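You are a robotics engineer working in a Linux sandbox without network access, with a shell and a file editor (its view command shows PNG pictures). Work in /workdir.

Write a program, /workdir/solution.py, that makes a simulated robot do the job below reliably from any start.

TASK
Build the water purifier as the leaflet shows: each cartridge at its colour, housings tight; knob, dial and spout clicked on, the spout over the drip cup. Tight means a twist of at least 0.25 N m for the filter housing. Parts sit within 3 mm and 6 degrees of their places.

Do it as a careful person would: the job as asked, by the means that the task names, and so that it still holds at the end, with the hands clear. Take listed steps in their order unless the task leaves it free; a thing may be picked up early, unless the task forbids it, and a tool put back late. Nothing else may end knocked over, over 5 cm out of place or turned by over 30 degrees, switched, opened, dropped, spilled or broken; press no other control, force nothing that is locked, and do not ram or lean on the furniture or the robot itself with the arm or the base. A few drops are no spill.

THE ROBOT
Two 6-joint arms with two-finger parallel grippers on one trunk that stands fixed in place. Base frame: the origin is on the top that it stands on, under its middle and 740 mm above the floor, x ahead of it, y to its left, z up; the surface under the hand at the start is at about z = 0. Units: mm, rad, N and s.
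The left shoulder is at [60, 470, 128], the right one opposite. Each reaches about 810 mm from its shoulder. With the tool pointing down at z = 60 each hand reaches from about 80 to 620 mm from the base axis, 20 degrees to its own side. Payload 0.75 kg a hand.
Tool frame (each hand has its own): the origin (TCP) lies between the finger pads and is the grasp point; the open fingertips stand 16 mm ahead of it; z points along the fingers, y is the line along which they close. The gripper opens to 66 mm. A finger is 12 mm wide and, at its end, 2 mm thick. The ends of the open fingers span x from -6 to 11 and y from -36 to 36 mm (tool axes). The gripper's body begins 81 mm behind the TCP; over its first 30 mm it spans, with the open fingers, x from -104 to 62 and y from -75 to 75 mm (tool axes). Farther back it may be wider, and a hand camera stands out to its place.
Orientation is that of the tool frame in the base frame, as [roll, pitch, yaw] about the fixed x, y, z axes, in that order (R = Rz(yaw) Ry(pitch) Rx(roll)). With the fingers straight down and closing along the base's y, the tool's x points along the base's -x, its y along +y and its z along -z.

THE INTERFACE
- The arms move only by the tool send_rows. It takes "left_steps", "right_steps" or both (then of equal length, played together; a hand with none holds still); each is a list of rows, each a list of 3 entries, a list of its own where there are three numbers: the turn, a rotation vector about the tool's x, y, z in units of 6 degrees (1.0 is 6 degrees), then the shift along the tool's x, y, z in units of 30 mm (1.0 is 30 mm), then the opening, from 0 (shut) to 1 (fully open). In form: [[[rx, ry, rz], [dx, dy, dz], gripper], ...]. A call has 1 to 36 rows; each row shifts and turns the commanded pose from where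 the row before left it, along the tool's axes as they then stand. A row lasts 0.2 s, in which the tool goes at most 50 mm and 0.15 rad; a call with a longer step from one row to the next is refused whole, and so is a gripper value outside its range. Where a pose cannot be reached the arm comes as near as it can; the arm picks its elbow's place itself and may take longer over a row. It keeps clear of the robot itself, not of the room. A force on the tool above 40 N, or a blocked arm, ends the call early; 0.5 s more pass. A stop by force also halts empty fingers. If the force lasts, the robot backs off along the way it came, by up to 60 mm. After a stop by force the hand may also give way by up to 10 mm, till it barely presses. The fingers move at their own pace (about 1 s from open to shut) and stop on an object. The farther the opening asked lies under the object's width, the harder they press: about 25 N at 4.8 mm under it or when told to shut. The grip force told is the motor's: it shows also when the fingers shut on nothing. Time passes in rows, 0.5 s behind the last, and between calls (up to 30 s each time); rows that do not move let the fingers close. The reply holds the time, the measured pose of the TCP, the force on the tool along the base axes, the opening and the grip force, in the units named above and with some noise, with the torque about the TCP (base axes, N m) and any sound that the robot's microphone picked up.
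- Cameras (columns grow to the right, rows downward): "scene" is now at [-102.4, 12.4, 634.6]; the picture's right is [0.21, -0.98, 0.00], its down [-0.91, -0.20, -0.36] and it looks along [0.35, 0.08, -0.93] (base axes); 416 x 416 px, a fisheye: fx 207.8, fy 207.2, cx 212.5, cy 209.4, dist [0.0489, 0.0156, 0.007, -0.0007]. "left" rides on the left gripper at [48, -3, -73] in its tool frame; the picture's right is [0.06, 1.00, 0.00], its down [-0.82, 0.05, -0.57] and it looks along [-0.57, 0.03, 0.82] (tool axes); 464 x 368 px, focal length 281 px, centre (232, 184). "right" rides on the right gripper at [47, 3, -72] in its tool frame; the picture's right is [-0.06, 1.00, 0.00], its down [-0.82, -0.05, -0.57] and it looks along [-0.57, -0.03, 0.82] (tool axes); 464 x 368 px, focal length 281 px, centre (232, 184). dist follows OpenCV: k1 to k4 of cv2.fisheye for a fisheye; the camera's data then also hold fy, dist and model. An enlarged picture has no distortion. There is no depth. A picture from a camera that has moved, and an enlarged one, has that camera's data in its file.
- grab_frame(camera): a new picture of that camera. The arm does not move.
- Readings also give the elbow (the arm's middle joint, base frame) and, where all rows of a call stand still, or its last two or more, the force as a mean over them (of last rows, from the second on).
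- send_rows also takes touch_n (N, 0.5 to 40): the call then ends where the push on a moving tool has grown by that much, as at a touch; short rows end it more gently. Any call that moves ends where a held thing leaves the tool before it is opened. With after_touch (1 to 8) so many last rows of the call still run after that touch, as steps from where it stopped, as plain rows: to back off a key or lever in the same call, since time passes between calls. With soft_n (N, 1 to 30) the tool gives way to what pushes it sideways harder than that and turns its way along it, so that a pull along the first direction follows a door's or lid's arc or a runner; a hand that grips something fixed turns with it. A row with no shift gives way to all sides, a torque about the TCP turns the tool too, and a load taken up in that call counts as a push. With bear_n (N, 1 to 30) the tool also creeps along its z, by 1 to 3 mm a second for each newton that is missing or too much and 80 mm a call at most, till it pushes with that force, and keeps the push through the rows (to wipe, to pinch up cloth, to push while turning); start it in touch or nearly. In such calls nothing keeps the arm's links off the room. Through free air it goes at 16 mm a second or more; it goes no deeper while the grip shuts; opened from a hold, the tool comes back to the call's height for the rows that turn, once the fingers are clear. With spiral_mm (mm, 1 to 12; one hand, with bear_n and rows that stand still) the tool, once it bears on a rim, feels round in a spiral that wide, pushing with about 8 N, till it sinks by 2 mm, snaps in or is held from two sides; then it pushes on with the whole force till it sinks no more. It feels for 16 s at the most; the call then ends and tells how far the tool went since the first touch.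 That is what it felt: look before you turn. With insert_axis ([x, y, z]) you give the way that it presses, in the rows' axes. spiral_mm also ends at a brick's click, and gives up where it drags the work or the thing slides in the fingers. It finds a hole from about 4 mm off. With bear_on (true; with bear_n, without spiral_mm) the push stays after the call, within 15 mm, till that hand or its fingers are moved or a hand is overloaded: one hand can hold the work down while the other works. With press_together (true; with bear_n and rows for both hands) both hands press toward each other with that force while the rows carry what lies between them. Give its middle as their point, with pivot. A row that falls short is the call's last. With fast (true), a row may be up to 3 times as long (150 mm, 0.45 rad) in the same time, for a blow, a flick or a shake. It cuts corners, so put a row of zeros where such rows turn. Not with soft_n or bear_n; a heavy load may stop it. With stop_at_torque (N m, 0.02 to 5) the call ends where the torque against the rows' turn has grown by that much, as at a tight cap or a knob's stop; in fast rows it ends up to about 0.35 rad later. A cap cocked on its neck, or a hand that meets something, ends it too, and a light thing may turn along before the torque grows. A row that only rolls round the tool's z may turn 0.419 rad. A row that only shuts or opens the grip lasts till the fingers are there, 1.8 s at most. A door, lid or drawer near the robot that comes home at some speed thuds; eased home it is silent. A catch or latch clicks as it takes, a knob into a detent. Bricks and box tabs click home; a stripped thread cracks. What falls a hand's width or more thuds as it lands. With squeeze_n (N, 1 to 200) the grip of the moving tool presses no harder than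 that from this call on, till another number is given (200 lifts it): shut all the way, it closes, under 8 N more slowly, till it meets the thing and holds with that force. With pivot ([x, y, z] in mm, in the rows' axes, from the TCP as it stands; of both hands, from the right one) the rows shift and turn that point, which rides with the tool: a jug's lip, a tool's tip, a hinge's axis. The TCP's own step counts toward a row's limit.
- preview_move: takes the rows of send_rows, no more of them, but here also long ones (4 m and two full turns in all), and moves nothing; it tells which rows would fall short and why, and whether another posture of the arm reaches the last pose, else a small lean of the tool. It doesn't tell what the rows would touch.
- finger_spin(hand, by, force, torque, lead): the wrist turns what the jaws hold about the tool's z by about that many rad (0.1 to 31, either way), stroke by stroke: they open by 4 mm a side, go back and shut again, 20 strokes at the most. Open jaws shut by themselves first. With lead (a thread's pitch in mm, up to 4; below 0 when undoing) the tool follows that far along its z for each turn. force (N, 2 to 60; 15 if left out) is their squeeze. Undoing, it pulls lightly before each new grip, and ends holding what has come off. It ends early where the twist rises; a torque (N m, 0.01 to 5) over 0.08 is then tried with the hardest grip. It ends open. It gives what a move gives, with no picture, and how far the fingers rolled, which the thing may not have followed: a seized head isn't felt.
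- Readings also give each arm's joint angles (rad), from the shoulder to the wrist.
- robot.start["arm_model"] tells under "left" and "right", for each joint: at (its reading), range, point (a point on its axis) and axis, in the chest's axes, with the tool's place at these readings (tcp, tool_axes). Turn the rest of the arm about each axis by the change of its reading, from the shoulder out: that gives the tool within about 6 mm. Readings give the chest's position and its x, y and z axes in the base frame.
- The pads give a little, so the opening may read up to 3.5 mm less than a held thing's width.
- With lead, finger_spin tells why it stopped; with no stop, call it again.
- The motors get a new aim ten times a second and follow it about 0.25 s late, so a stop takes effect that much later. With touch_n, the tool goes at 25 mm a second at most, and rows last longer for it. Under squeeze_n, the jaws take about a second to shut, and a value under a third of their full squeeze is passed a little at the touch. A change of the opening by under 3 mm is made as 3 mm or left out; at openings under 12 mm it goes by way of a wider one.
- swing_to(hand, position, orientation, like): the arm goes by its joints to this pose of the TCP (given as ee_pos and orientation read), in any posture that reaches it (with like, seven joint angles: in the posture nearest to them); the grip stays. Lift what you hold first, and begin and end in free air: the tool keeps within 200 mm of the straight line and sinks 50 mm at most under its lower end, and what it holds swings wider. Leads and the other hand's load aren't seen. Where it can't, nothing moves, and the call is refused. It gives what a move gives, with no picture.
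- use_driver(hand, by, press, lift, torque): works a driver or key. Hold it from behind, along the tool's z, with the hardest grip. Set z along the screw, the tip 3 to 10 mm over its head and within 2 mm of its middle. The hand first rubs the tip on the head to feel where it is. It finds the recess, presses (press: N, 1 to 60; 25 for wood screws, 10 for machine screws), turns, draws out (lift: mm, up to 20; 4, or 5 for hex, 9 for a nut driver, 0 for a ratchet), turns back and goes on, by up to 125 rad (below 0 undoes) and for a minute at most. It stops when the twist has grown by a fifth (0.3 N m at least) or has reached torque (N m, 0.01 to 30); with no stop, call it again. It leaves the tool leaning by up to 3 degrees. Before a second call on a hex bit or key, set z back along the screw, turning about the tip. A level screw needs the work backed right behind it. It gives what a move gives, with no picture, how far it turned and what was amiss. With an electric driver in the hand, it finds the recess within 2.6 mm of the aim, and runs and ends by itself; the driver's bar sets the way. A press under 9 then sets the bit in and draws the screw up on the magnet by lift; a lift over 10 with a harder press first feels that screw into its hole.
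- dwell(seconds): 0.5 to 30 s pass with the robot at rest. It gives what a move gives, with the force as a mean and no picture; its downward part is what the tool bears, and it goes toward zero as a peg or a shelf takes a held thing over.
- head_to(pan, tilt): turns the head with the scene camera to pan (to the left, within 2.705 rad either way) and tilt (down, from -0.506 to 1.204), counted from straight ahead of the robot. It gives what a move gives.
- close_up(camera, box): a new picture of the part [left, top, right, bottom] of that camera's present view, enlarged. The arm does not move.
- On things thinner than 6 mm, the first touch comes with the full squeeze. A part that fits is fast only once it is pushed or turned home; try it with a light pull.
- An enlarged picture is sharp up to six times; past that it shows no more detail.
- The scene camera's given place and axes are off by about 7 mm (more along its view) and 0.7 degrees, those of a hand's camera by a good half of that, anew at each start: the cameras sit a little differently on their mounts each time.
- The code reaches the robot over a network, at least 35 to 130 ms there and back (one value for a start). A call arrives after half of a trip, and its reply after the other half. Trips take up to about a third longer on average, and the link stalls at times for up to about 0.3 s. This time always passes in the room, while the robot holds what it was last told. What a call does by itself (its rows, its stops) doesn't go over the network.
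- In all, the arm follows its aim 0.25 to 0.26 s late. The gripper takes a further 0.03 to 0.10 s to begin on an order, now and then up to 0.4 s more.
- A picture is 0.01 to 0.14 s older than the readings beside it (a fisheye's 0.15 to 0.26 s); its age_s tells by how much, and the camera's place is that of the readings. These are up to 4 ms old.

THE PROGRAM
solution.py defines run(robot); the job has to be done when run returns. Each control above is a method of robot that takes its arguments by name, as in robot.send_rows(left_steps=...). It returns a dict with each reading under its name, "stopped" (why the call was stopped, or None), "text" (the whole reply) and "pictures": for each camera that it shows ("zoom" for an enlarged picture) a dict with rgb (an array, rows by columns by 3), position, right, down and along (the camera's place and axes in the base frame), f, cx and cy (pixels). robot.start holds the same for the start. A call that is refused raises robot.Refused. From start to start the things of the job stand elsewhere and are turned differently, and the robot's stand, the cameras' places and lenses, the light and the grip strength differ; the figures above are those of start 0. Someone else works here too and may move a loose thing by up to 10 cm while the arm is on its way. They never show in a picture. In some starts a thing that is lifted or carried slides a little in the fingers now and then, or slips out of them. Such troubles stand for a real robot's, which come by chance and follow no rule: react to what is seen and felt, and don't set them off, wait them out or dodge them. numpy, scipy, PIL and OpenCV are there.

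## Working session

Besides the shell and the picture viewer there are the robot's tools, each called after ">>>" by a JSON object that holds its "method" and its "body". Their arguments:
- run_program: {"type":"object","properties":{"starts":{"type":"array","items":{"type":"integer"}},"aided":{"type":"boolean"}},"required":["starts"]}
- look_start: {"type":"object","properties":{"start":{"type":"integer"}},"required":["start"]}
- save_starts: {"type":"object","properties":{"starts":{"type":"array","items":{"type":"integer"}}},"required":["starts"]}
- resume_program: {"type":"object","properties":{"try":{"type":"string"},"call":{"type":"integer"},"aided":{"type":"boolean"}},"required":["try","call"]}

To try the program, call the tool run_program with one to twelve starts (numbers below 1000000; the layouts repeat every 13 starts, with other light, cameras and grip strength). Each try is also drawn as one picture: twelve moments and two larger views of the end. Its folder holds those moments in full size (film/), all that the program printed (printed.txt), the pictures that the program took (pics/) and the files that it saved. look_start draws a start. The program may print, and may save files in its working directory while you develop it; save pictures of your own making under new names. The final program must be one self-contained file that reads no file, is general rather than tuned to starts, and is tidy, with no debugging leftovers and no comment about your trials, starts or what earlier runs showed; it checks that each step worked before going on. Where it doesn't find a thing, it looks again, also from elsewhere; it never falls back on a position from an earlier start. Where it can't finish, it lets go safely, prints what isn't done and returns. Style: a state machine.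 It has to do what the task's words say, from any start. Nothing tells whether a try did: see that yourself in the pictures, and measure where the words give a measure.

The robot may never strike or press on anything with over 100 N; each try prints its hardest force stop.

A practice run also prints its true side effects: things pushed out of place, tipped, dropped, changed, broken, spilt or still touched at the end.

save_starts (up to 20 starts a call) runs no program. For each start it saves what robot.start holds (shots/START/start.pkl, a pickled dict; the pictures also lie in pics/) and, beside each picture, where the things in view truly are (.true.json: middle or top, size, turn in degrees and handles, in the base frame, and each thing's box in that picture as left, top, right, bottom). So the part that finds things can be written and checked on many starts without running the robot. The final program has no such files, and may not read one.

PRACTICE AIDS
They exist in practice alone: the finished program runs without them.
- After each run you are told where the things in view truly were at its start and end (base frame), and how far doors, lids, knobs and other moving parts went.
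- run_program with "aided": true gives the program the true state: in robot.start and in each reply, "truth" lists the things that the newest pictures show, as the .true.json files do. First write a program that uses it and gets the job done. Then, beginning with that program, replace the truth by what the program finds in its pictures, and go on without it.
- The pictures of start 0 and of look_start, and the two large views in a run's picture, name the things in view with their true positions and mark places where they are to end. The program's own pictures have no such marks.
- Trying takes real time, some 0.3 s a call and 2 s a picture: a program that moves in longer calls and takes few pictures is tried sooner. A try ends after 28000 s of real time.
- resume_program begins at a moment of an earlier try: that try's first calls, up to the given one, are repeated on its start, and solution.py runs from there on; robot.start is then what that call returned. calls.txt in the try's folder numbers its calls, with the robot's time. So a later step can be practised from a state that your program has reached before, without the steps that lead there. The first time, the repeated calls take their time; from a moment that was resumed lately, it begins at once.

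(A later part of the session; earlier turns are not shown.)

```bash
cd /workdir/dev/src; cat 60_survey.py 65_scan.py
```

```text
# ------------------------------------------------------------- head camera

def fisheye_pixels(picture, points):
    c = carry(inverse(camera_pose(picture)), points)
    angle = np.arctan2(np.hypot(c[:, 0], c[:, 1]), c[:, 2])
    bent = angle * np.polyval([*picture["dist"][::-1], 1], angle ** 2)
    return (picture["cx"], picture["cy"]) + unit(c[:, :2]) * bent[:, None] * (picture["f"], picture["fy"])


class HeadCamera:
    """Joins enlarged pictures into one view that looks straight down from the head."""
    area = np.array([(-20.0, -720.0), (720.0, 660.0)])
    tile = 340.0

    def __init__(self, rig):
        self.rig = rig
        self.correction = np.eye(4)
        self.angles = self.wide = None

    def turn_to(self, pan, tilt):
        if (pan, tilt) != self.angles:
            self.rig.take(self.rig.robot.head_to(pan=pan, tilt=tilt))
            self.rig.take(self.rig.robot.dwell(seconds=0.5))
            self.angles, self.wide = (pan, tilt), self.rig.robot.grab_frame(camera="scene")["pictures"]["scene"]

    def look(self):
        low, high = self.area
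        camera = camera_pose(self.wide) @ self.correction
        eye = camera[:3, 3]
        size = np.ceil(high - low).astype(int)[::-1]
        overhead = pose_of(np.array([[0, -1, 0], [-1, 0, 0], [0, 0, -1]]), eye)
        centre = (high - eye[:2])[::-1]
        pixels = grid(np.arange(size[1]) + 0.5, np.arange(size[0]) + 0.5).reshape(size[1], size[0], 2)
        table = np.dstack([high - pixels, np.zeros(size[::-1])]).astype(np.float32)
        total, weights = np.zeros((size[1], size[0], 3), np.float32), np.zeros((size[1], size[0], 1), np.float32)
        counts = np.ceil((high - low) / (self.tile * 1.1)).astype(int)
        half = (high - low) / counts / 2
        middles = low + half * (1 + 2 * grid(*map(np.arange, counts)))
        for middle in middles[np.argsort(np.abs(middles[:, 1]) + 0.01 * middles[:, 0])]:
            corners = np.c_[middle + (half + 25) * grid((-1, 0, 1), (-1, 0, 1)), np.zeros(9)]
            outline = fisheye_pixels(self.wide, corners)
            side = min(np.ptp(outline, axis=0).max(), 300)
            corner = np.clip((outline.min(0) + outline.max(0) - side) / 2, 0, self.wide["rgb"].shape[0] - side)
            window = np.round(np.r_[corner, corner + side]).astype(int).tolist()
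            picture = self.rig.robot.close_up(camera="scene", box=window)["pictures"]["zoom"]
            tile = View(picture["rgb"], picture["f"], (picture["cx"], picture["cy"]), camera)
            spots = tile.project(table)[0].astype(np.float32)
            colours = cv2.remap(tile.rgb, spots - 0.5, None, cv2.INTER_CUBIC)
            border = np.minimum(spots, np.subtract(tile.rgb.shape[1::-1], spots)).min(-1, keepdims=True)
            weight = (np.clip(border - 3, 0, 60) ** 2).astype(np.float32)
            shared = (weight[..., 0] > 0) & (weights[..., 0] > 0)
            if shared.sum() > 500:
                colours *= np.median((total[shared] / weights[shared] + 1) / (colours[shared] + 1), axis=0)
            total += colours * weight
            weights += weight
        free = cv2.erode((weights[..., 0] > 0).astype(np.float32), np.ones((7, 7)))
        return View(total / np.maximum(weights, 1e-6), eye[2], centre, overhead, free)


def find_base(view):
    """The purifier's base in an overhead view, by its likeness to a white slab with labels and heads."""
    cell = 3.0
    grey = cv2.resize(view.rgb.min(2), None, fx=1 / cell, fy=1 / cell, interpolation=cv2.INTER_AREA)
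    grey = cv2.copyMakeBorder(grey, 40, 40, 40, 40, cv2.BORDER_CONSTANT, value=float(np.median(grey)))
    spots = -grid(span(62, 1), span(62, 1)) * cell * (1 - DECK / view.eye[2])
    found = []
    for yaw in np.arange(0, 360, 4) * DEG:
        p = spots @ turn(2, yaw)[:2, :2]
        shade = np.where((np.abs(p) < BASE.half).all(1), 1.0, 0.45)
        for head in BASE.heads:
            shade[np.linalg.norm(p - head[:2], axis=1) < 25] = 0.5
        for label in BASE.labels[1:]:
            shade[(np.abs(p - label[:2]) < (33, 8)).all(1)] = 0.2
        near = (np.abs(p) < np.add(BASE.half, 12)).all(1)
        pattern = ((shade - shade[near].mean()) * near).reshape(125, 125).astype(np.float32)
        likeness = cv2.matchTemplate(grey, pattern, cv2.TM_CCORR)
        row, column = np.unravel_index(likeness.argmax(), likeness.shape)
        ray = view.rays((np.array([column, row]) + 62.5 - 40) * cell)
        place = view.eye + ray * (DECK - view.eye[2]) / ray[2] - DECK * UP
        found.append((likeness.max(), pose_of(turn(2, yaw), place)))
    found.sort(key=lambda item: -item[0])
    fits = [fit_shape([view], BASE, pose, [0.015, 0.015, 0.1, 20, 20, 8], 9) for _, pose in found[:8]]
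    return max(fits, key=lambda fit: fit.found * fit.visible)


def level(pose, height=0.0):
    return pose_of(turn(2, heading(pose)), (*pose[:2, 3], height))


# ------------------------------------------------------------- calibration

class Calibration:
    """Finds the offsets of the joints and the cameras' true places from sightings of the
    purifier's base and of the fingers."""
    arm_spread = np.array([0.02, 0.006, 0.006, 0.06, 0.04, 0.06, 0.007, 0.007, 0.007, 4, 4, 6, 4, 2.5, 1.5])
    head_spread = np.array([0.012, 0.012, 0.012, 7, 7, 10])
    slack = np.array([0.003, 0.003, 0.003, 0.5, 0.5, 0.5])

    def __init__(self, arms, head, view, fit):
        self.arms, self.head = arms, head
        self.head_camera = camera_pose(head.wide)
        self.sightings = []
        self.first_base = self.base = level(fit.pose)
        self.state = np.zeros(39)
        self.add(None, None, self.head_camera @ head.correction, fit)

    def add(self, arm, joints, camera, fit):
        """Notes a fit: of the base, or of the fingers if an arm but no joints are given."""
        lever = np.eye(6)
        lever[3:, :3] = -np.cross(np.eye(3), fit.pose[:3, 3] - carry(camera, UP * 150))
        doubt = np.linalg.inv(fit.information / 4 + np.diag([1, 1, 1, 1e-4, 1e-4, 1e-4]))
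        if joints is not None:
            doubt += lever @ np.diag(self.slack ** 2) @ lever.T
        whiten = np.linalg.inv(np.linalg.cholesky(doubt))
        self.sightings.append((arm, joints, camera, fit.pose, whiten))

    def apply(self, state):
        for i, arm in enumerate(self.arms):
            x = state[15 * i:15 * i + 15] * self.arm_spread
            arm.offsets, arm.mount, arm.shoulder = x[:6], nudged(arm.told_mount, x[6:12]), arm.told_shoulder + x[12:]
        self.head.correction = inverse(self.head_camera) @ nudged(self.head_camera, state[30:36] * self.head_spread)
        self.base = nudged(self.first_base, np.r_[0, 0, state[36] * 0.1, state[37:] * 40, 0])

    def misses(self, state):
        self.apply(state)
        misses = [state]
        for arm, joints, camera, seen, whiten in self.sightings:
            if arm is None:
                relative = inverse(self.head_camera @ self.head.correction) @ self.base
            elif joints is None:
                relative = inverse(arm.mount)
            else:
                relative = inverse(arm.forward(joints + arm.offsets) @ arm.mount) @ self.base
            miss = whiten @ step_between(seen, camera @ relative)
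            misses.append(miss / (1 + miss @ miss / 40) ** 0.3)
        return np.concatenate(misses)

    def solve(self):
        self.state = least_squares(self.misses, self.state, max_nfev=12).x
        self.apply(self.state)

    def see_fingers(self, arm):
        picture = arm.rig.robot.grab_frame(camera=arm.side)["pictures"][arm.side]
        view = View(picture["rgb"], picture["f"], (picture["cx"], picture["cy"]), arm.mount)
        fingers = Fingers(arm.opening)
        guesses = pose_of(place=grid(span(14, 1.5), span(12, 1.5), span(18, 2)))
        fits = [fit_shape([view], fingers, pose, [0.007] * 3 + [6] * 3, 3, expected=np.eye(4))
                for pose in best_poses(view, fingers, guesses, 2.0, 3, 3)]
        fit = max(fits, key=lambda fit: fit.found)
        if fit.found > 0.7:
            self.add(arm, None, view.pose, fit)
        return fit.found > 0.7

    def see_base(self, arm, doubt):
        """Looks at the base from where the arm is; doubt is how far off (rad) the camera may point."""
        view = arm.look()
        turns = grid(span(doubt, 0.015), span(doubt, 0.015), span(doubt, 0.035)) @ view.pose[:3, :3].T
        about = pose_of(place=view.eye - 60 * view.pose[:3, 2])
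        guesses = about @ pose_of(rotation(turns)) @ inverse(about) @ self.base
        fits = [fit_shape([view], BASE, pose, [0.1] * 3 + [20] * 3, 7)
                for pose in best_poses(view, BASE, guesses, 2.0, 3, 6)]
        fit = max(fits, key=lambda fit: fit.found * fit.visible)
        good = fit.found > 0.6 and fit.visible > 0.25
        if good:
            self.add(arm, arm.read_joints, view.pose, fit)
            self.solve()
        return good


# ---------------------------------------------------------- finding things

def tones(view):
    """Per pixel: how much lighter and how much bluer it is than the bare table around it."""
    small = np.log(cv2.resize(view.rgb, None, fx=1 / 8, fy=1 / 8, interpolation=cv2.INTER_AREA).clip(4))
    shown = cv2.resize(view.free, small.shape[1::-1], interpolation=cv2.INTER_AREA)[..., None]
    table = np.median(small[shown[..., 0] > 0.9], axis=0)
    for reach, width in ((30, 0.2), (16, 0.1), (9, 0.06), (6, 0.05)):
        off = small - table
        unlike = (off ** 2 + 8 * (off - off.mean(2, keepdims=True)) ** 2).mean(2, keepdims=True)
        weight = shown * np.exp(-unlike / width ** 2)
        table = table + blurred(weight * off, reach) / (blurred(weight, reach)[..., None] + 0.01)
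    tone = np.log(blurred(view.rgb, 1.0).clip(4)) - cv2.resize(table, view.rgb.shape[1::-1])
    return np.dstack([tone.mean(2), tone[..., 2] - tone[..., 0]]).astype(np.float32)


def turned(pose, step, limit=360):
    return pose_of(turn(2, np.arange(0, limit, step) * DEG)) @ pose


def postures(shape):
    """The ways in which a shape rests on a level top over the origin: as it is laid out, and after a fall."""
    def resting(axes, height):
        return pose_of(axes, UP * height - axes @ shape.centre)

    if shape is SPOUT:
        return [], [turned(resting(turn(1, 3 * DEG) @ turn(0, side * np.pi / 2) @ turn(1, -np.pi / 2), 7.5), 6)
                    for side in (-1, 1)]
    upright, inverted = (resting(turn(0, angle), shape.height / 2)[None] for angle in (0, np.pi))
    lying = turned(resting(turn(1, np.pi / 2), shape.radius - 1), 7.5, 180 if shape is CARTRIDGE else 360)
    return {RING: ([upright], []), CARTRIDGE: ([upright], [lying]), HOUSING: ([lying, upright], [inverted])}.get(
        shape, ([upright], [inverted, lying]))


class Scan:
    """A picture of the table in which the things of the job are looked for."""
    spots = grid(np.arange(20, 700, 2.5), np.arange(-620, 621, 2.5))

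    def __init__(self, view, bench):
        self.view, self.bench = view, bench
        self.tones = tones(view)
        self.places = np.c_[self.spots, bench.floor(self.spots)]

    def coloured(self, colour):
        low, high = zip(*colour)
        return (cv2.inRange(self.tones, low, high) > 0) * self.view.free

    def seen(self, points, solids):
        """Which of the points the picture shows."""
        seen = self.view.shows(points)
        for solid in solids:
            seen &= ~solid.hides(points, self.view.eye, 0.0)
        return seen

    def judge(self, shape, colour, pose, others):
        """Fits a shape near a pose. Returns how well it matches (at most 1) and the fit."""
        fit = fit_shape([self.view], shape, pose, [0.004, 0.004, 0.08, 5, 5, 0.5], 4, others)
        samples = carry(fit.pose, shape.samples)
        seen = self.seen(samples, others)
        if not seen.any() or clearance(samples, others) < -4:
            return 0.0, fit
        share = look_up(self.coloured(colour), self.view.project(samples[seen])[0]).mean()
        return fit.found * min(share / 0.75, 1) * min(fit.visible / 0.7, 1) ** 0.5, fit

    def search(self, shape, colour, ways, others, places=None):
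        """The best match of a shape that rests in one of the given ways at one of the places."""
        places = self.places if places is None else places
        mask = self.coloured(colour)
        near = blurred(mask, 0.7 * shape.radius * self.view.f / self.view.eye[2])
        centres = places + UP * carry(ways[0], shape.centre)[2]
        keep = look_up(near, self.view.project(centres)[0]) > 0.06
        keep[keep] = clearance(centres[keep, None], others) > 0
        poses = []
        for way in ways:
            pixels = self.view.project(places[keep, None] + carry(way, shape.samples[::2]))[0]
            poses.append(shifted(way, places[keep][look_up(mask, pixels).mean(1) > 0.4]))
        guesses = best_poses(self.view, shape, np.concatenate(poses), 1.5 if len(ways) == 1 else 2.0, 12, 6)
        return max((self.judge(shape, colour, pose, others) for pose in guesses),
                   key=lambda match: match[0], default=(0.0, None))

    def find_leaflet(self):
        """The leaflet as a leaning card and the stand behind it, by its lower edge."""
        bright = cv2.morphologyEx(self.coloured(PALE), cv2.MORPH_OPEN, np.ones((3, 3))).astype(np.uint8)
        outline = self.view.project(carry(self.bench.base, grid((-166, 166), (-79, 79), (0, DECK))))[0]
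        cv2.fillConvexPoly(bright, cv2.convexHull(outline.astype(np.int32)), 0)
        _, labels, stats, _ = cv2.connectedComponentsWithStats(bright)
        card = labels == 1 + np.argmax((stats[1:, cv2.CC_STAT_TOP] < 8) * stats[1:, cv2.CC_STAT_AREA])
        columns = np.flatnonzero(card.any(0))
        rays = self.view.rays(np.c_[columns, len(card) - card[::-1, columns].argmax(0)])
        edge = self.view.eye - rays * self.view.eye[2] / rays[:, 2:]
        slope = theilslopes(edge[:, 0], edge[:, 1])[0]
        offset = np.median(edge[:, 0] - slope * edge[:, 1])
        edge = edge[np.abs(edge[:, 0] - slope * edge[:, 1] - offset) < 6, 1]
        middle, half = (edge.min() + edge.max()) / 2, np.ptp(edge) / 2 + 5
        foot = pose_of(turn(2, -np.arctan(slope)), (offset + slope * middle, middle, 0))
        return [box((0, -half, -5), (150, half, 320)).placed(foot @ pose_of(turn(1, 30 * DEG)))]

    def find_base(self):
        """Follows the base if it has been shifted."""
        bench = self.bench
        for steps in (np.zeros((1, 6)), grid([0], [0], span(0.5, 0.025), span(120, 4), span(120, 4), [0])):
            for pose in best_poses(self.view, BASE, nudged(bench.base, steps), 2.5, 3, 10):
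                on_it = [solid.placed(pose @ inverse(bench.base))
                         for part in bench.parts if part.home for solid in part.solids]
                fit = fit_shape([self.view], BASE, pose, [0.002, 0.002, 0.03, 6, 6, 0.5], 6, on_it)
                if fit.found > 0.55:
                    say('head base %.2f %.2f' % (fit.found, fit.visible), step_between(bench.base, fit.pose) * (150, 150, 150, 1, 1, 1))  #dev
                    if np.linalg.norm(step_between(bench.base, fit.pose) * (150, 150, 150, 1, 1, 1)) > 2.5:
                        bench.move_base(level(fit.pose))
                    return
        raise Trouble("the base is not to be seen")

    def find_stand(self, shape):
        """Finds the rings' board or the spout's block, unless it is still where it was."""
        stands = self.bench.stands
        known = stands.pop(shape, None)
        others = self.bench.solids(*(part for part in self.bench.parts if not part.home))
        if known is None or self.judge(shape, WOOD, known, others)[0] < 0.25:
            score, fit = self.search(shape, WOOD, turned(np.eye(4), 4, 180), others, self.places[::3] * (1, 1, 0))
            known = fit.pose if score > 0.25 else known
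        if known is not None:
            stands[shape] = known
        self.places = np.c_[self.spots, self.bench.floor(self.spots)]

    def still_there(self, part):
        """Whether a part lies where it is thought to, or may lie hidden there."""
        others = self.bench.solids(part)
        score, fit = self.judge(part.kind.shape, part.colour, part.pose, others)
        hidden = self.seen(carry(part.pose, part.kind.shape.samples), others).mean() < 0.5
        return hidden or score > 0.35 and np.linalg.norm(step_between(part.pose, fit.pose)[3:]) < 8

    def find_part(self, part):
        """Looks for a part all over the picture."""
        shape, others = part.kind.shape, self.bench.solids(part)
        usual, fallen = ([(ways, None) for ways in group] for group in postures(shape))
        if shape is SPOUT and PEG_BLOCK in self.bench.stands:
            around = self.bench.stands[PEG_BLOCK][:3, 3] + grid(span(24, 2), span(24, 2), [0])
            usual = [(turned(pose_of(SPOUT_ON_PEG[:3, :3], UP * SPOUT_ON_PEG[2, 3]), 5), around)]
        best = 0.4
        for searches, needed in ((usual, 0.42), (fallen, 0.55)):
            if part.pose is not None and not part.tumbled:
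                break
            for ways, places in searches:
                score, fit = self.search(shape, part.colour, ways, others, places)
                say('   search', part.name, '%.2f' % score, fit and (fit.pose[:3, 3], round(fit.pose[2, 2]), float(round(fit.found, 2)), float(round(fit.visible, 2))))  #dev
                if score > max(best, needed):
                    best, part.pose = score, fit.pose

    def find_loose_things(self):
        """Checks the stands and the loose parts that are known, and looks for the others, the tall ones first."""
        for shape in (RING_BOARD, PEG_BLOCK):
            self.find_stand(shape)
        loose = [part for part in self.bench.parts if not part.home]
        for part in loose:
            if part.pose is not None and not self.still_there(part):
                part.pose = None
        for part in sorted(loose, key=lambda part: (part.kind is not FILTER, -part.kind.shape.size)):
            if part.pose is None:
                self.find_part(part)
```

```bash
cd /workdir/dev/src; sed -n 1,270p 80_job.py
```

```text
# ----------------------------------------------------------------- the job

MOST_TRIES = 7
THREAD = 2 * np.pi * BOWL.drop / PITCH  # how far a housing turns till it meets its ring
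TWIST = 0.55  # N m at the wrist, which leaves the housing's share well over what is asked
HEAD_POSES = ((0.0, 1.0), (0.35, 0.85), (-0.35, 1.15))
# The hands' views of the base for the calibration: lean, roll, distance and place along the base.
CALIBRATION_VIEWS = ((0.2, 0, 260, 0), (0.1, 1.3, 210, -50), (0.1, -1.3, 210, 50), (-0.55, 2.6, 220, 0),
                     (-0.55, -2.6, 220, 0), (0.45, 0, 240, 0), (-0.2, 0, 260, 0))


class Job:
    """The state machine. Each state is a method that returns the next state."""

    def __init__(self, robot):
        self.rig = Rig(robot)
        self.head = HeadCamera(self.rig)
        self.calibration = self.bench = None
        self.part = self.move = self.stroke = None
        self.grip = None  # the held part's pose in the tool's frame
        self.goal = None  # where it is to go, as the hand's camera has it
        self.false_starts = 0
        self.base_checked = False  # whether the head has seen the base since the part was taken

    @property
    def arm(self):
        return self.move.arm

    @property
    def kind(self):
        return self.part.kind

    @property
    def entry(self):
        return self.bench.entry(self.part, self.move.goal)

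    # moving about

    def go(self, arm, pose):
        """Takes a hand, with what it holds, to a pose through free air."""
        if not arm.aim_known:
            arm.rest()
        points, solids = hand_points(arm.opening), self.bench.solids() if self.bench else []
        if self.grip is not None and arm is self.arm:
            points = np.vstack([points, carry(self.grip, surface_points(self.kind.shape))])
            solids = self.bench.solids(self.part)
        arm.travel(plan_path(arm, arm.solve(pose)[0], points, solids))

    def park(self, but=None):
        """Takes the hands out of each other's way and out of the head camera's view."""
        for arm in self.rig.arms:
            rest = pose_of(tool_axes(0, 0), arm.told_shoulder + (230, -30 * arm.sign, 170))
            if arm is not but and np.linalg.norm(step_between(arm.pose, rest)[3:]) > 40:
                self.go(arm, rest)

    def aim_camera(self, arm, target, lean, roll, distance):
        """Points a hand's camera at a target, if the arm can do that with room to spare."""
        bearing = np.arctan2(*(target - arm.shoulder)[1::-1])
        axes = turn(2, bearing) @ turn(1, -0.15 * np.arange(5)) @ tool_axes(roll, lean)
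        poses = pose_of(axes, target - axes @ carry(arm.mount, unit(np.array([0, -0.2, 1])) * distance))
        q, room = arm.solve(poses)
        able = (room > 0.05) & (arm_clearance(arm, q, hand_points(FULL_OPENING), self.bench.solids(), 60) > 55)
        if able.any():
            self.go(arm, poses[able.argmax()])
        return able.any()

    def tool_for(self, goal):
        """The tool's pose that has the held part at a goal."""
        if not self.kind.shape.round:
            return goal @ inverse(self.grip)
        axes = self.move.put[:3, :3]
        axes = swing(axes @ self.grip[:3, 2], goal[:3, 2]) @ axes
        return pose_of(axes, goal[:3, 3] - axes @ self.grip[:3, 3])

    def descend(self, height):
        """Lowers the held part till its foot is so far over its goal. Returns how much is left of the way."""
        for _ in range(2):
            target = shifted(self.arm.pose, UP * (height - self.held_miss()[2]))
            self.arm.follow(self.arm.line(target, 22), free=False, touch_n=20)
            self.check_hold()
            say('down to %.0f' % height, self.held_miss(), self.arm.reads('contact_force'))  #dev
            if self.held_miss()[2] - height < 1.5 or self.arm.reads("contact_force")[2] > 8:
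                break
        return self.held_miss()[2] - height

    def along_stroke(self, angles, turned):
        """Joints at angles of the screwing stroke, for a housing that has been turned on so far."""
        steps = np.asarray(angles) / SPIN_STEP
        before = np.clip(steps.astype(int), 0, len(self.stroke) - 2)
        sunk = -UP * np.minimum(np.broadcast_to(turned, steps.shape), THREAD)[:, None] * PITCH / (2 * np.pi)
        a, b = (self.arm.solve(shifted(self.stroke[before + i], sunk))[0] for i in (0, 1))
        return a + (b - a) * (steps - before)[:, None]

    # looking and feeling

    def holds(self):
        return -4 < self.arm.opening - self.kind.width < 2.5

    def check_hold(self):
        if not self.holds():
            raise Trouble(f"the {self.part.name} is not in the fingers")

    def held_miss(self):
        """How far the held part's foot is from its goal."""
        return (self.arm.pose @ self.grip)[:3, 3] - self.goal[:3, 3]

    def lay_out(self, view):
        """Starts the picture of the table afresh."""
        self.bench = Bench(self.rig.arms, self.calibration.base)
        scan = Scan(view, self.bench)
        scan.find_base()
        self.bench.fixtures += scan.find_leaflet()
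        scan.find_loose_things()

    def close_look(self, pose):
        """A wide and an enlarged picture of the part by the working hand."""
        middle = carry(pose, self.kind.shape.centre)
        away = np.linalg.norm(middle - carry(self.arm.pose, self.arm.mount[:3, 3]))
        zoom = min(0.95 * away / self.kind.shape.size, 4)
        return [self.arm.look()] + ([self.arm.look(middle, zoom)] if zoom > 1.3 else [])

    def sight(self, pose, doubt, heights, tilt):
        """Fits the part within so many mm of a pose, near one of the heights over it, and tilted by about so much."""
        shape, views = self.kind.shape, self.close_look(pose)
        turns = [0.0] if shape.round and abs(pose[2, 2]) > 0.9 else span(0.15, 0.03)
        about = pose_of(place=carry(pose, shape.centre))
        guesses = nudged(about, grid([0], [0], turns, span(doubt, 1.5), span(doubt, 1.5), heights))
        fits = [fit_shape(views, shape, guess, [tilt, tilt, 0.03, 4, 4, 2], 2.5, self.bench.solids(self.part))
                for guess in best_poses(views[0], shape, guesses @ inverse(about) @ pose, 1.5, 4, 2.5)]
        fit = max(fits, key=lambda fit: fit.found)
        say('sight', self.part.name, 'found %.2f vis %.2f' % (fit.found, fit.visible), step_between(pose, fit.pose) / [DEG, DEG, DEG, 1, 1, 1], 'truth', versus(self, fit.pose)); show('sight', views[-1], [(shape, fit.pose)])  #dev
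        return fit

    def measure_grip(self):
        """Finds how the part sits in the fingers. Returns whether it has slid far."""
        tool, pinch = self.arm.pose, pose_of(place=carry(inverse(self.grip), PINCH))
        views, shape = self.close_look(tool @ self.grip), About(self.kind.shape, pinch[:3, 3])
        slides = grid([0], span(0.4, 0.05), [0], span(9, 1.5), [0], span(12, 1.5))
        guesses = best_poses(views[0], shape, tool @ nudged(self.grip @ pinch, slides), 1.5, 2, 4)
        sway = 0.05 if self.kind.wall else 0.015
        fits = [fit_shape(views, shape, guess, [sway, 0.04, sway, 2, 0.7, 2], 3, axes=tool[:3, :3])
                for guess in [tool @ self.grip @ pinch] + guesses]
        fit = max(fits, key=lambda fit: fit.found + 0.1 * (fit is fits[0]))
        slide = step_between(self.grip @ pinch, inverse(tool) @ fit.pose)
        say('grip', np.array([f.found for f in fits]), 'vis %.2f' % fit.visible, slide / [DEG, DEG, DEG, 1, 1, 1], 'opening', self.arm.opening, 'truth', versus(self, fit.pose @ inverse(pinch)), 'before', versus(self, tool @ self.grip)); show('grip', views[-1], [(shape, fit.pose)])  #dev
        if fit.found < 0.4:
            return False
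        self.grip = inverse(tool) @ fit.pose @ inverse(pinch)
        return np.linalg.norm(slide[:3]) > 0.15 or np.linalg.norm(slide[3:]) > 7

    def measure_goal(self):
        """Where the goal on the base is, by the hand that holds the part over it."""
        view, seat = self.arm.look(), pose_of(place=self.part.seat[:3, 3])
        blockers = [solid for part in self.bench.parts if part.home for solid in part.solids]
        blockers += [solid.placed(self.arm.pose @ self.grip) for solid in self.kind.shape.blinds]
        expected = self.bench.base @ seat
        fit = fit_shape([view], About(BASE, seat[:3, 3]), expected, [0.003, 0.003, 0.005, 1.2, 1.2, 0.7], 3.5, blockers)
        say('base found %.2f vis %.2f' % (fit.found, fit.visible), step_between(expected, fit.pose) / [DEG, DEG, DEG, 1, 1, 1], 'sd', np.sqrt(np.diag(np.linalg.inv(fit.information + np.diag([1e5, 1e5, 4e4, .7, .7, 2]))))[3:]); show('base', view, [(About(BASE, seat[:3, 3]), fit.pose)])  #dev
        if fit.found < 0.25 and fit.visible > 0.1 and not self.base_checked:
            raise Trouble("the base is not where it was")
        return fit.pose @ inverse(expected) @ self.move.goal if fit.found > 0.25 else self.move.goal

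    # states: getting ready

    def orient(self):
        """Finds the base and what stands around it."""
        self.park()
        self.head.turn_to(*HEAD_POSES[self.false_starts % len(HEAD_POSES)])
        view = self.head.look()
        fit = find_base(view)
        say('base', fit.pose[:3, 3], heading(fit.pose) / DEG, fit.found, fit.visible)  #dev
        if fit.found < 0.5:
            raise Trouble("the base is not to be seen")
        self.calibration = Calibration(self.rig.arms, self.head, view, fit)
        self.lay_out(view)
        return self.calibrate

    def calibrate(self):
        """Lets each hand look at its fingers, and at the base from several sides."""
        calibration = self.calibration
        for arm in self.rig.arms:
            fingers_seen, seen = calibration.see_fingers(arm), 0
            calibration.solve()
            for lean, roll, distance, along in CALIBRATION_VIEWS:
                if self.aim_camera(arm, carry(calibration.base, (along, 0, DECK)), lean, roll, distance):
                    fingers_seen = fingers_seen or calibration.see_fingers(arm)
                    seen += calibration.see_base(arm, (0.16, 0.08, 0.05)[min(seen, 2)])
                    say(arm.side, fingers_seen, seen, arm.offsets * 100, step_between(arm.told_mount, arm.mount) * [100, 100, 100, 1, 1, 1], calibration.base[:2, 3], heading(calibration.base) / DEG)  #dev
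            self.park()
            if seen < 4 or not fingers_seen:
                raise Trouble(f"the {arm.side} hand has not seen enough to be calibrated")
        say('misses', np.linalg.norm(calibration.misses(calibration.state)[39:].reshape(-1, 6), axis=1))  #dev
        self.lay_out(self.head.look())
        if self.bench.base is not calibration.base:
            raise Trouble("the base has been shifted during the calibration")
        return self.choose

    # states: fetching a part

    def choose(self):
        """Goes on to the leaflet's next step."""
        self.part = next((part for part in self.bench.parts if not part.done), None)
        if self.part is None:
            return self.finish
        return self.seize if self.part.home else self.survey

    def survey(self):
        """Looks over the table, where things may have been moved."""
        self.park()
        scan = Scan(self.head.look(), self.bench)
        scan.find_base()
        scan.find_loose_things()
        show_bench(scan)  #dev
        return self.plan if self.bench.supply(self.part) else self.search

    def search(self):
        """Looks for a missing part with the hands' cameras."""
        self.part.tumbled = True
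        for arm in self.rig.arms:
            for x, y in ((280, 80), (480, 100), (450, 340), (260, 300), (330, 520), (120, 220)):
                if self.aim_camera(arm, np.array([x, y * arm.sign, 0]), -0.35, 0.0, 340):
                    Scan(arm.look(), self.bench).find_part(self.part)
                    if self.part.pose is not None:
                        return self.plan
            self.park()
        raise Trouble(f"the {self.part.name} is not to be seen")

    def plan(self):
        self.move, self.base_checked = self.bench.plan(self.part), False
        say('PLAN', self.part.name, self.arm.side, 'merit %.2f' % self.move.merit, 'seat' if self.move.final else (self.move.goal[:2, 3], heading(self.move.goal) / DEG), 'leans %.0f %.0f' % (angle_between(self.move.take[:3, 2], -UP) / DEG, angle_between(self.move.put[:3, 2], -UP) / DEG), 'from', self.part.pose[:3, 3], 'truth', versus(self, self.part.pose))  #dev
        return self.approach

    def approach(self):
        self.park(but=self.arm)
        self.arm.set_jaw(spread_for(self.kind))
        self.go(self.arm, backed(self.move.take))
        return self.locate

    def locate(self):
        """Looks at the part from close by."""
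        part = self.part
        fit = self.sight(part.pose, 18, span(2, 2), 0.006 if abs(part.pose[2, 2]) > 0.999 else 0.02)
        if fit.found < 0.45:
            part.pose = None
            raise Trouble(f"the {part.name} is not where it was")
        shift = np.linalg.norm(fit.pose[:3, 3] - part.pose[:3, 3])
        self.move.take, part.pose, part.tumbled = fit.pose @ inverse(part.pose) @ self.move.take, fit.pose, False
        if shift > 14:
            raise Trouble(f"the {part.name} has been shifted")
        return self.grasp

    def grasp(self):
        arm, take = self.arm, self.move.take
        arm.glide(backed(take, 38))
        arm.settle(backed(take, 38), 2.5)
        arm.glide(take, 25, touch_n=25)
        error = arm.settle(take, 1.0)
        miss = step_between(np.eye(4), inverse(arm.pose) @ take) * (0, 1, 0, 1, 0, 1)
        self.grip = nudged(np.eye(4), miss) @ inverse(take) @ self.part.pose
        arm.set_jaw(0)
        say('grasp err %.1f' % error, 'opening', arm.opening, 'force', arm.reads('finger_force'), 'shift', step_between(self.part.pose, arm.pose @ self.grip)[3:])  #dev
        self.check_hold()
        return self.lift

    def lift(self):
        rise = max(self.bench.entry(self.part, self.part.pose) + HOVER, LIFT)
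        self.arm.glide(shifted(self.arm.pose, UP * rise), 40)
        self.check_hold()
        self.measure_grip()
        return self.bring
```

```bash
cd /workdir/dev/src; sed -n 270,530p 80_job.py; cat ../t_spy.py ../build.py ../e2.py
```

```text
        return self.bring

    # states: putting it on

    def bring(self):
        """Carries the part over its goal, or over a free spot if the grip will not do for the goal."""
        if not self.bench.adapt(self.move, self.part, self.grip):
            self.move = self.bench.plan_rest(self.part, self.arm, self.grip)
        self.go(self.arm, shifted(self.tool_for(self.move.goal), UP * max(self.entry + HOVER, LIFT)))
        return self.align

    def align(self):
        self.check_hold()
        if self.measure_grip():
            raise Trouble(f"the {self.part.name} has slid in the fingers")
        self.goal = self.measure_goal() if self.entry else self.move.goal
        if not self.entry:
            return self.set_down
        if self.kind is SEAL:
            return self.hook_ring
        over = shifted(self.tool_for(self.goal), UP * (self.entry + 4))
        self.arm.glide(over, 30)
        error = self.arm.settle(over, 0.6, self.grip[:3, 3], upright=0.25)
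        say('aligned %.1f' % error, self.held_miss())  #dev
        return self.insert

    def set_down(self):
        self.arm.glide(shifted(self.tool_for(self.goal), 8 * UP), 40)
        self.descend(-1.5)
        return self.release

    def hook_ring(self):
        """Dips the ring's free side over the head, draws it against the head and lowers the held side."""
        arm, tool = self.arm, self.tool_for(self.goal)
        side = unit((carry(tool, PINCH) - self.goal[:3, 3]) * (1, 1, 0))

        def at(height, beyond, tilt=HOOK_TILT):
            return shifted(tool @ self.grip @ hooked(inverse(self.grip), tilt), UP * (SEAL.entry + height) - side * beyond)

        arm.glide(at(10, 2.5), 30)
        arm.settle(at(10, 2.5), 1.0, self.grip[:3, 3], upright=0.4)
        for pose, speed in ((at(1.5, 2.5), 15), (at(1.5, -2), 10), (at(-4.5, -1.5, HOOK_TILT / 3), 10)):
            arm.follow(arm.line(pose, speed), free=False)
            say('hook', step_between(pose, arm.pose)[3:], arm.reads('contact_force'))  #dev
            self.check_hold()
        return self.release

    def press_ring(self):
        """Pushes a cocked ring down its head with both fingertips."""
        self.move = self.bench.plan_press(self.part, self.goal)
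        arm, put = self.arm, self.move.put
        self.park(but=arm)
        arm.set_jaw(2 * SEAL.wall - 2)
        self.go(arm, shifted(put, 21 * UP))
        arm.settle(shifted(put, 21 * UP), 1.0, upright=0.25)
        arm.follow(arm.line(put, 20), free=False, touch_n=20)
        say('pressed', arm.side, step_between(put, arm.pose)[3:], arm.reads('contact_force'))  #dev
        arm.glide(shifted(arm.pose, UP * LIFT), 60)
        arm.glide(backed(put), 60)
        return self.inspect

    def insert(self):
        """Lowers the part onto its place, and feels for the way where it stands on something."""
        kind, self.rig.sounds = self.kind, []
        lowest = 4 if kind.clicks else kind.drop - 1.5
        for height in sorted({max(self.entry - 7, lowest), lowest}, reverse=True):
            if self.descend(height) > 3.5:
                stopped = self.arm.press(8, 0.6, spiral_mm=5)
                say('spiral', stopped, self.held_miss(), self.arm.reads('contact_force'))  #dev
                self.check_hold()
                if self.held_miss()[2] - height > 4.5:
                    raise Trouble(f"the {self.part.name} does not go on")
        return self.click if kind.clicks and self.move.final else self.release

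    def click(self):
        for force in (25, 30):
            if "snap" not in self.rig.sounds:
                stopped = self.arm.press(force)
                say('press', force, stopped, self.held_miss(), self.arm.reads('contact_force'), self.rig.sounds)  #dev
        if "snap" not in self.rig.sounds:
            raise Trouble(f"the {self.part.name} has not clicked on")
        return self.release

    def release(self):
        self.arm.set_jaw(spread_for(self.kind, letting_go=True))
        self.part.pose, self.grip = self.arm.pose @ self.grip, None
        self.arm.glide(backed(self.arm.pose), 60)
        return self.inspect

    def inspect(self):
        """Looks whether the part has stayed where it was put."""
        part, final = self.part, self.move.final
        on_thread = UP * BOWL.drop * (self.kind is BOWL and final)
        expected = shifted(self.goal, on_thread)
        fit = self.sight(expected, 6, np.arange(-2, min(self.entry, 16) + 3, 2), 0.05 if self.kind.wall else 0.02)
        part.pose, miss = fit.pose, np.linalg.norm(fit.pose[:3, 3] - expected[:3, 3])
        if not (self.kind.clicks and final):
            if fit.found < 0.35:
                part.pose, part.tumbled = None, True
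                raise Trouble(f"the {part.name} has not stayed where it was put")
            if not final:
                return self.survey
            if miss > 3.5 or angle_between(fit.pose[:3, 2], UP) > 5 * DEG:
                if self.kind is SEAL and part.tries < MOST_TRIES:
                    part.tries += 1
                    return self.press_ring
                raise Trouble(f"the {part.name} does not sit right")
        part.pose = shifted(self.bench.base @ part.seat, on_thread)
        part.home, part.done, part.turned = True, self.kind is not BOWL, 0.0
        return self.choose

    # states: screwing a housing tight

    def seize(self):
        """Brings a hand round the top of a housing that stands on its thread."""
        arm, self.stroke = self.bench.plan_stroke(self.part)
        self.move = Move(arm, self.stroke[0], self.stroke[-1], 0.0)
        first = arm.forward(self.along_stroke([0.0], self.part.turned)[0])
        say('stroke', arm.side, len(self.stroke), first[:3, 3], angle_between(first[:3, 2], -UP) / DEG)  #dev
        self.park(but=arm)
        arm.set_jaw(FULL_OPENING)
        self.go(arm, self.over_housing(first))
        arm.settle(self.over_housing(first), 2)
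        arm.glide(first, 25, touch_n=25)
        arm.settle(first, 1.5)
        return self.screw

    def over_housing(self, tool):
        return shifted(tool, UP * (self.part.pose[2, 3] + HOUSING.height + 32 - tool[2, 3]))

    def screw(self):
        """One stroke of the wrist; slowly where the end of the thread is near."""
        arm, part = self.arm, self.part
        arm.set_jaw(0)
        if arm.opening < FILTER.width + 5:
            part.home, part.pose, part.tumbled = False, None, True
        self.check_hold()
        sweep, pace = (len(self.stroke) - 1) * SPIN_STEP, 0.03
        if part.turned < THREAD - 1.9:
            sweep, pace = min(sweep, THREAD - 1.5 - part.turned), 0.14
        angles = np.linspace(0, sweep, int(sweep / pace) + 2)[1:]
        before = arm.pose
        stopped = arm.follow(self.along_stroke(angles, part.turned + angles), free=False, stop_at_torque=0.15)
        tight = stopped and self.twist()
        swept = (np.arctan2(*before[1::-1, 1]) - np.arctan2(*arm.pose[1::-1, 1]) + 0.3) % (2 * np.pi) - 0.3
        part.turned += swept
        say('screw', stopped, 'turned %.2f' % part.turned, arm.reads('moment'), arm.opening)  #dev
        arm.set_jaw(FULL_OPENING if tight else LOOSE)
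        if stopped:
            arm.rest()
        if tight:
            return self.leave_housing
        if part.turned > 2 * THREAD:
            part.home = False
            raise Trouble(f"the {part.name} does not take the thread")
        arm.follow(self.along_stroke(np.linspace(swept, 0, int(abs(swept) / SPIN_STEP) + 2), part.turned))
        return self.screw

    def twist(self):
        """Turns on in small steps. Returns whether the housing holds against the twist."""
        for step in range(8):
            about = -UP @ self.arm.pose[:3, :3] * 0.02 / (6 * DEG)
            self.arm.send([[about.tolist(), [0, 0, 0], 0.0]] + [[[0, 0, 0], [0, 0, 0], 0.0]] * 3)
            twist = self.arm.reads("moment")[2]
            say('twist', self.arm.reads('moment'), self.arm.joints[5])  #dev
            if twist > TWIST or step > 1 and twist < 0.3:
                break
        return twist > TWIST

    def leave_housing(self):
        part = self.part
        self.arm.glide(self.over_housing(self.arm.pose), 60)
        if part.turned < THREAD - 1.2:
            raise Trouble(f"the {part.name} binds before the end of its thread")
        part.pose, part.done = self.bench.base @ part.seat, True
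        return self.choose

    # states: when something has gone wrong

    def recover(self, trouble):
        """The state to go on with after a trouble."""
        print(f"setback: {trouble}")
        if self.part is None:
            self.false_starts += 1
            return self.orient if self.false_starts < MOST_TRIES else self.give_up
        self.part.tries += 1
        if self.part.tries > MOST_TRIES:
            return self.give_up
        return self.withdraw if self.grip is not None and self.holds() else self.retreat

    def rise_clear(self):
        """Lifts the held part off whatever it is on."""
        entry = self.bench.entry(self.part, self.arm.pose @ self.grip)
        self.arm.rest()
        if entry:
            self.arm.glide(shifted(self.arm.pose, UP * (entry + HOVER)), 30)

    def withdraw(self):
        """Takes the part away, checks the base and the grip, and tries again or takes a new grip."""
        self.rise_clear()
        self.park()
        self.check_hold()
        self.measure_grip()
        before, on_base = self.bench.base, self.entry
        Scan(self.head.look(), self.bench).find_base()
        self.base_checked = True
        if self.part.tries % 3 == 0 and self.kind is not SWAN_NECK:
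            self.move = self.bench.plan_rest(self.part, self.arm, self.grip)
        elif on_base:
            self.move.goal = self.bench.base @ inverse(before) @ self.move.goal
        return self.bring

    def retreat(self):
        """Opens the empty hand and takes it back."""
        if self.grip is not None:
            self.part.pose, self.part.tumbled, self.grip = None, True, None
        if self.move is not None:
            arm, self.move = self.arm, None
            arm.set_jaw(max(arm.opening, FULL_OPENING if self.part.home else spread_for(self.kind, letting_go=True)))
            arm.rest()
            ways = np.array([backed(arm.pose, 75 if self.part.home else 45), shifted(arm.pose, 45 * UP)])
            able = arm.solve(ways)[1] > -0.1
            if able.any() and arm.pose[2, 3] < 180:
                arm.glide(ways[able.argmax()], 40)
        return self.choose

    def give_up(self):
        """Sets down what is held and takes the hands away."""
        try:
            if self.grip is not None and self.holds():
                self.rise_clear()
                self.move = self.bench.plan_rest(self.part, self.arm, self.grip)
                self.goal = self.move.goal
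                self.go(self.arm, shifted(self.tool_for(self.goal), UP * LIFT))
                self.set_down()
        except (Trouble, self.rig.robot.Refused) as trouble:
            print(f"setback: {trouble}")
        with suppress(Trouble, self.rig.robot.Refused):
            self.retreat()
        return self.finish

    def finish(self):
        """Takes the hands clear and tells what is left."""
        with suppress(Trouble, self.rig.robot.Refused):
            self.park()
        left = [part.name for part in (self.bench.parts if self.bench else leaflet_steps()) if not part.done]
        print("not done: " + ", ".join(left) if left else "the purifier is built")


def run(robot):
    job = Job(robot)
    state = job.orient
    while state:
        try:
            state = state()
        except (Trouble, robot.Refused) as trouble:
            state = job.recover(trouble)
import pickle, time, sys, os, io, traceback
LOG=open('log.txt','w',buffering=1)
TXT=open('texts.txt','w',buffering=1)
SAGF=open('sag.txt','w',buffering=1)
np.set_printoptions(precision=2,suppress=True,linewidth=220)
def say(*a):
    print(*a,file=LOG); print('#',*a,file=TXT)
def note(arm,last,way):
    print(arm.side,arm.jaw,*np.round(np.r_[arm.aim,arm.read_joints,last,way,arm.drift,arm.friction,arm.reads('contact_force')],5),file=SAGF)
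class Spy:
    def __init__(s,robot,n=0): s.r=robot; s.n=n; s.start=robot.start; s.Refused=robot.Refused; s.truth=robot.start.get('truth'); s.known={}
    def __getattr__(s,name):
        fn=getattr(s.r,name)
        def call(**kw):
            try: r=fn(**kw)
            except s.Refused as e:
                say('REFUSED',name,e); raise
            s.n+=1
            if r.get('truth'):
                s.truth=r['truth']
                for t in s.truth:
                    if 'base' in t['name']: s.known['base']=t
            short={k:(len(v) if k.endswith('steps') else np.round(v,2).tolist() if isinstance(v,(list,float)) else v) for k,v in kw.items()}
            text=r['text'] if name not in('grab_frame','close_up') else ''
            keep=[l for l in text.split('\n') if not l.startswith(('left_','right_','chest','head pan','t:'))]
            print(s.n,name,short,r.get('t'),'|'.join(keep),file=TXT)
            if r.get('stopped') or 'heard:' in text or 'out of reach' in text: print('   !',s.n,r.get('stopped'),[l[:150] for l in keep if 'heard' in l or 'out of reach' in l],file=LOG)
            return r
        return call
SPY=[None]
def show(tag,view,items,scale=1.25):
    im=cv2.resize((255*(np.clip(view.rgb,0,255)/255)**.8).astype('u1'),None,fx=scale,fy=scale,interpolation=cv2.INTER_CUBIC)
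    for shape,pose in items:
        e=shape.edges(carry(inverse(pose),view.eye)); P=carry(pose,e[:,:3]); u=view.project(P)[0]
        for a,w,ok in zip(u,e[:,9],view.shows(P)):
            if ok: cv2.circle(im,tuple(((a*scale-.5)*8).astype(int).tolist()),5,(255,0,0) if w>.9 else (0,255,0),-1,cv2.LINE_AA,3)
    cv2.imwrite('v%04d_%s.jpg'%(SPY[0].n,tag),im[...,::-1])
    with open('w%04d_%s.pkl'%(SPY[0].n,tag),'wb') as f: pickle.dump((cv2.imencode('.png',view.rgb.clip(0,255).astype('u1'))[1],view.f,view.centre,view.pose,np.packbits(view.free>.5),SPY[0].truth),f)
def show_bench(scan):
    b=scan.bench
    show('bench',scan.view,[(BASE,b.base)]+list(b.stands.items())+[(p.kind.shape,p.pose) for p in b.parts if p.pose is not None and not p.home],1.0)
    bad=[(p.name,None if p.pose is None else versus(None,p.pose,p,b)) for p in b.parts if not p.home and (p.pose is None or SPY[0].truth and np.linalg.norm(versus(None,p.pose,p,b)[:3])>10)]
    if bad: say('BENCH off',bad)
def _shared():
    d={k:v for k,v in globals().items() if isinstance(v,(Kind,Lathe,SwanNeck,Slab,PurifierBase))}
    d.update({k:globals()[k] for k in 'WHITE PALE GREY BLACK BLUE CLEAR ORANGE WOOD CHROME'.split()}); return d
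class _P(pickle.Pickler):
    def persistent_id(s,o):
        if isinstance(o,Spy): return 'robot'
        if isinstance(o,View): return 'view'
        if isinstance(o,(Kind,Lathe,SwanNeck,Slab,PurifierBase,tuple)):
            for k,v in s.shared.items():
                if v is o: return k
        if isinstance(o,type) and globals().get(o.__name__) is o and o.__module__==Job.__module__: return o.__name__
class _U(pickle.Unpickler):
    def persistent_load(s,k): return SPY[0] if k=='robot' else None if k=='view' else globals()[k]
def save_state(job,state):
    r=job.rig.reading; job.rig.reading={k:v for k,v in r.items() if k not in('pictures','truth')}
    with open('s%04d_%s.pkl'%(SPY[0].n,state),'wb') as f: p=_P(f); p.shared=_shared(); p.dump((job,state,SPY[0].n))
    job.rig.reading=r
def upgrade(job):
    for a in job.rig.arms:
        if not hasattr(a,'drift'): a.drift,a.friction=np.zeros(6),FRICTION
def load_state(robot,path):
    SPY[0]=Spy(robot); job,state,n=_U(open(path,'rb')).load(); SPY[0].n=n; job.rig.take(robot.start); upgrade(job); return job,state
def true_pose(t):
    c=np.array(t['centre'],float); yaw=t['yaw']*DEG
    if 'swan' in t['name']:
        R=turn(2,yaw-np.pi/2)@turn(1,t['tilt']*DEG); return pose_of(R,c-R@[31,0,62.5])
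    if t['tilt']>45:
        R=turn(2,yaw)@turn(1,t['tilt']*DEG); return pose_of(R,c-R[:,2]*t['size'][2]/2)
    return pose_of(turn(2,yaw),[*c[:2],t['foot_top_z'][0]])
def true_name(part): return {'spout':'swan-neck spout'}.get(part.name,part.name.rstrip(' 123'))
def versus(job,pose,part=None,bench=None):
    """own estimate of the middle minus the true one (in the calibrated frame), own tilt, true tilt"""
    part=part or job.part; bench=bench or job.bench
    T=[t for t in SPY[0].truth or [] if t['name']==true_name(part)]
    if not T or 'base' not in SPY[0].known: return np.full(5,np.nan)
    fix=bench.base@inverse(true_pose(SPY[0].known['base']))
    mine=carry(pose,[31,0,62.5] if part.kind is SWAN_NECK else part.kind.shape.centre)
    t=min(T,key=lambda t:np.linalg.norm(carry(fix,t['centre'])-mine))
    return np.r_[mine-carry(fix,t['centre']),angle_between(pose[:3,2],UP)/DEG,t['tilt']].round(1)
def truth_of(name):
    T=SPY[0].truth or []; b=SPY[0].known.get('base')
    if not b: return ''
    B=inverse(true_pose(b))
    return ' ; '.join('%s z%s tilt %s yaw %d'%(carry(B,t['centre'])[:2].round(),t['foot_top_z'],t['tilt'],t['yaw']-b['yaw']) for t in T if name==t['name'] and np.all(np.abs(carry(B,t['centre'])[:2])<(170,80)))+' base %s %s'%(b['centre'],b['yaw'])
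def drive(job,state,until=None):
    state=getattr(job,state); t0=time.time()
    while state:
        name=state.__name__
        if name not in('choose','screw','release'): save_state(job,name)
        if until and until(job,name): return
        if os.path.exists('/workdir/dev/STOP'): return
        say('--',SPY[0].n,name,round(job.rig.reading['t']),'real',round(time.time()-t0))
        part=job.part
        try: state=state()
        except (Trouble,SPY[0].Refused) as e:
            say('TROUBLE',name,e); state=job.recover(e)
        except Exception:
            say('CRASH',traceback.format_exc()); raise
        if name in('inspect','leave_housing'): say('TRUTH',part.name,truth_of(true_name(part)))
def run(robot):
    SPY[0]=Spy(robot); drive(Job(SPY[0]),'orient')
import glob,sys,re
src=''.join(open(f).read() for f in sorted(glob.glob('/workdir/dev/src/*.py')))
open('/workdir/dev/lib.py','w').write(src+'\ndef say(*a): print(*a)\ndef show(*a): pass\ndef note(*a): pass\ndef versus(*a): pass\ndef show_bench(*a): pass\n')
if sys.argv[1:]==['final']:
    src=''.join(l for l in src.splitlines(True) if not l.rstrip().endswith('#dev'))
    open('/workdir/solution.py','w').write(src.rstrip()+'\n')
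elif len(sys.argv)>1:
    open('/workdir/solution.py','w').write(src.rstrip()+'\n'+''.join('\n\n'+open(f).read() for f in sys.argv[1:]))
def ring_truth(job):
    T=[t for t in SPY[0].truth or [] if t['name']=='sealing ring']
    if not T: return None
    t=min(T,key=lambda t:np.linalg.norm(np.subtract(t['centre'],job.goal[:3,3])))
    return {k:t[k] for k in t if k not in('name','box','box_px')}
def run(robot):
    job,state=load_state(robot,PATH)
    arm, tool = job.arm, job.tool_for(job.goal)
    side = unit((carry(tool, PINCH) - job.goal[:3, 3]) * (1, 1, 0)); lat=np.cross(UP,side)
    say('side',side,'goal',job.goal[:3,3])
    def at(height, beyond, tilt=HOOK_TILT):
        return shifted(tool @ job.grip @ hooked(inverse(job.grip), tilt), UP * (SEAL.entry + height) - side * beyond)
    def rep(tag):
        m=job.held_miss(); v=arm.look(job.goal[:3,3]+UP*15,1.5)
        show(tag,v,[],1.0)
        f=np.array(arm.reads('contact_force'))
        say(tag,'beyond %.1f lat %.1f foot-h %.1f'%(-m@side,m@lat,m[2]-14.7),'F',np.array([f@side,f@lat,f[2]]),*[ring_truth(job)[k] for k in ('centre','tilt','size')])
    arm.glide(at(10, 3), 30)
    arm.settle(at(10, 3), 1.0, job.grip[:3, 3], upright=0.4); rep('over')
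    for i,(pose, speed) in enumerate(((at(1.5, 3), 15), (at(1.5, -4), 10),(at(1.5, -9), 10),(at(1.5, -14), 10), (at(-5, -9, HOOK_TILT / 3), 10))):
        arm.follow(arm.line(pose, speed), free=False); rep('h%d'%i)
    arm.set_jaw(15.5); rep('open')
```

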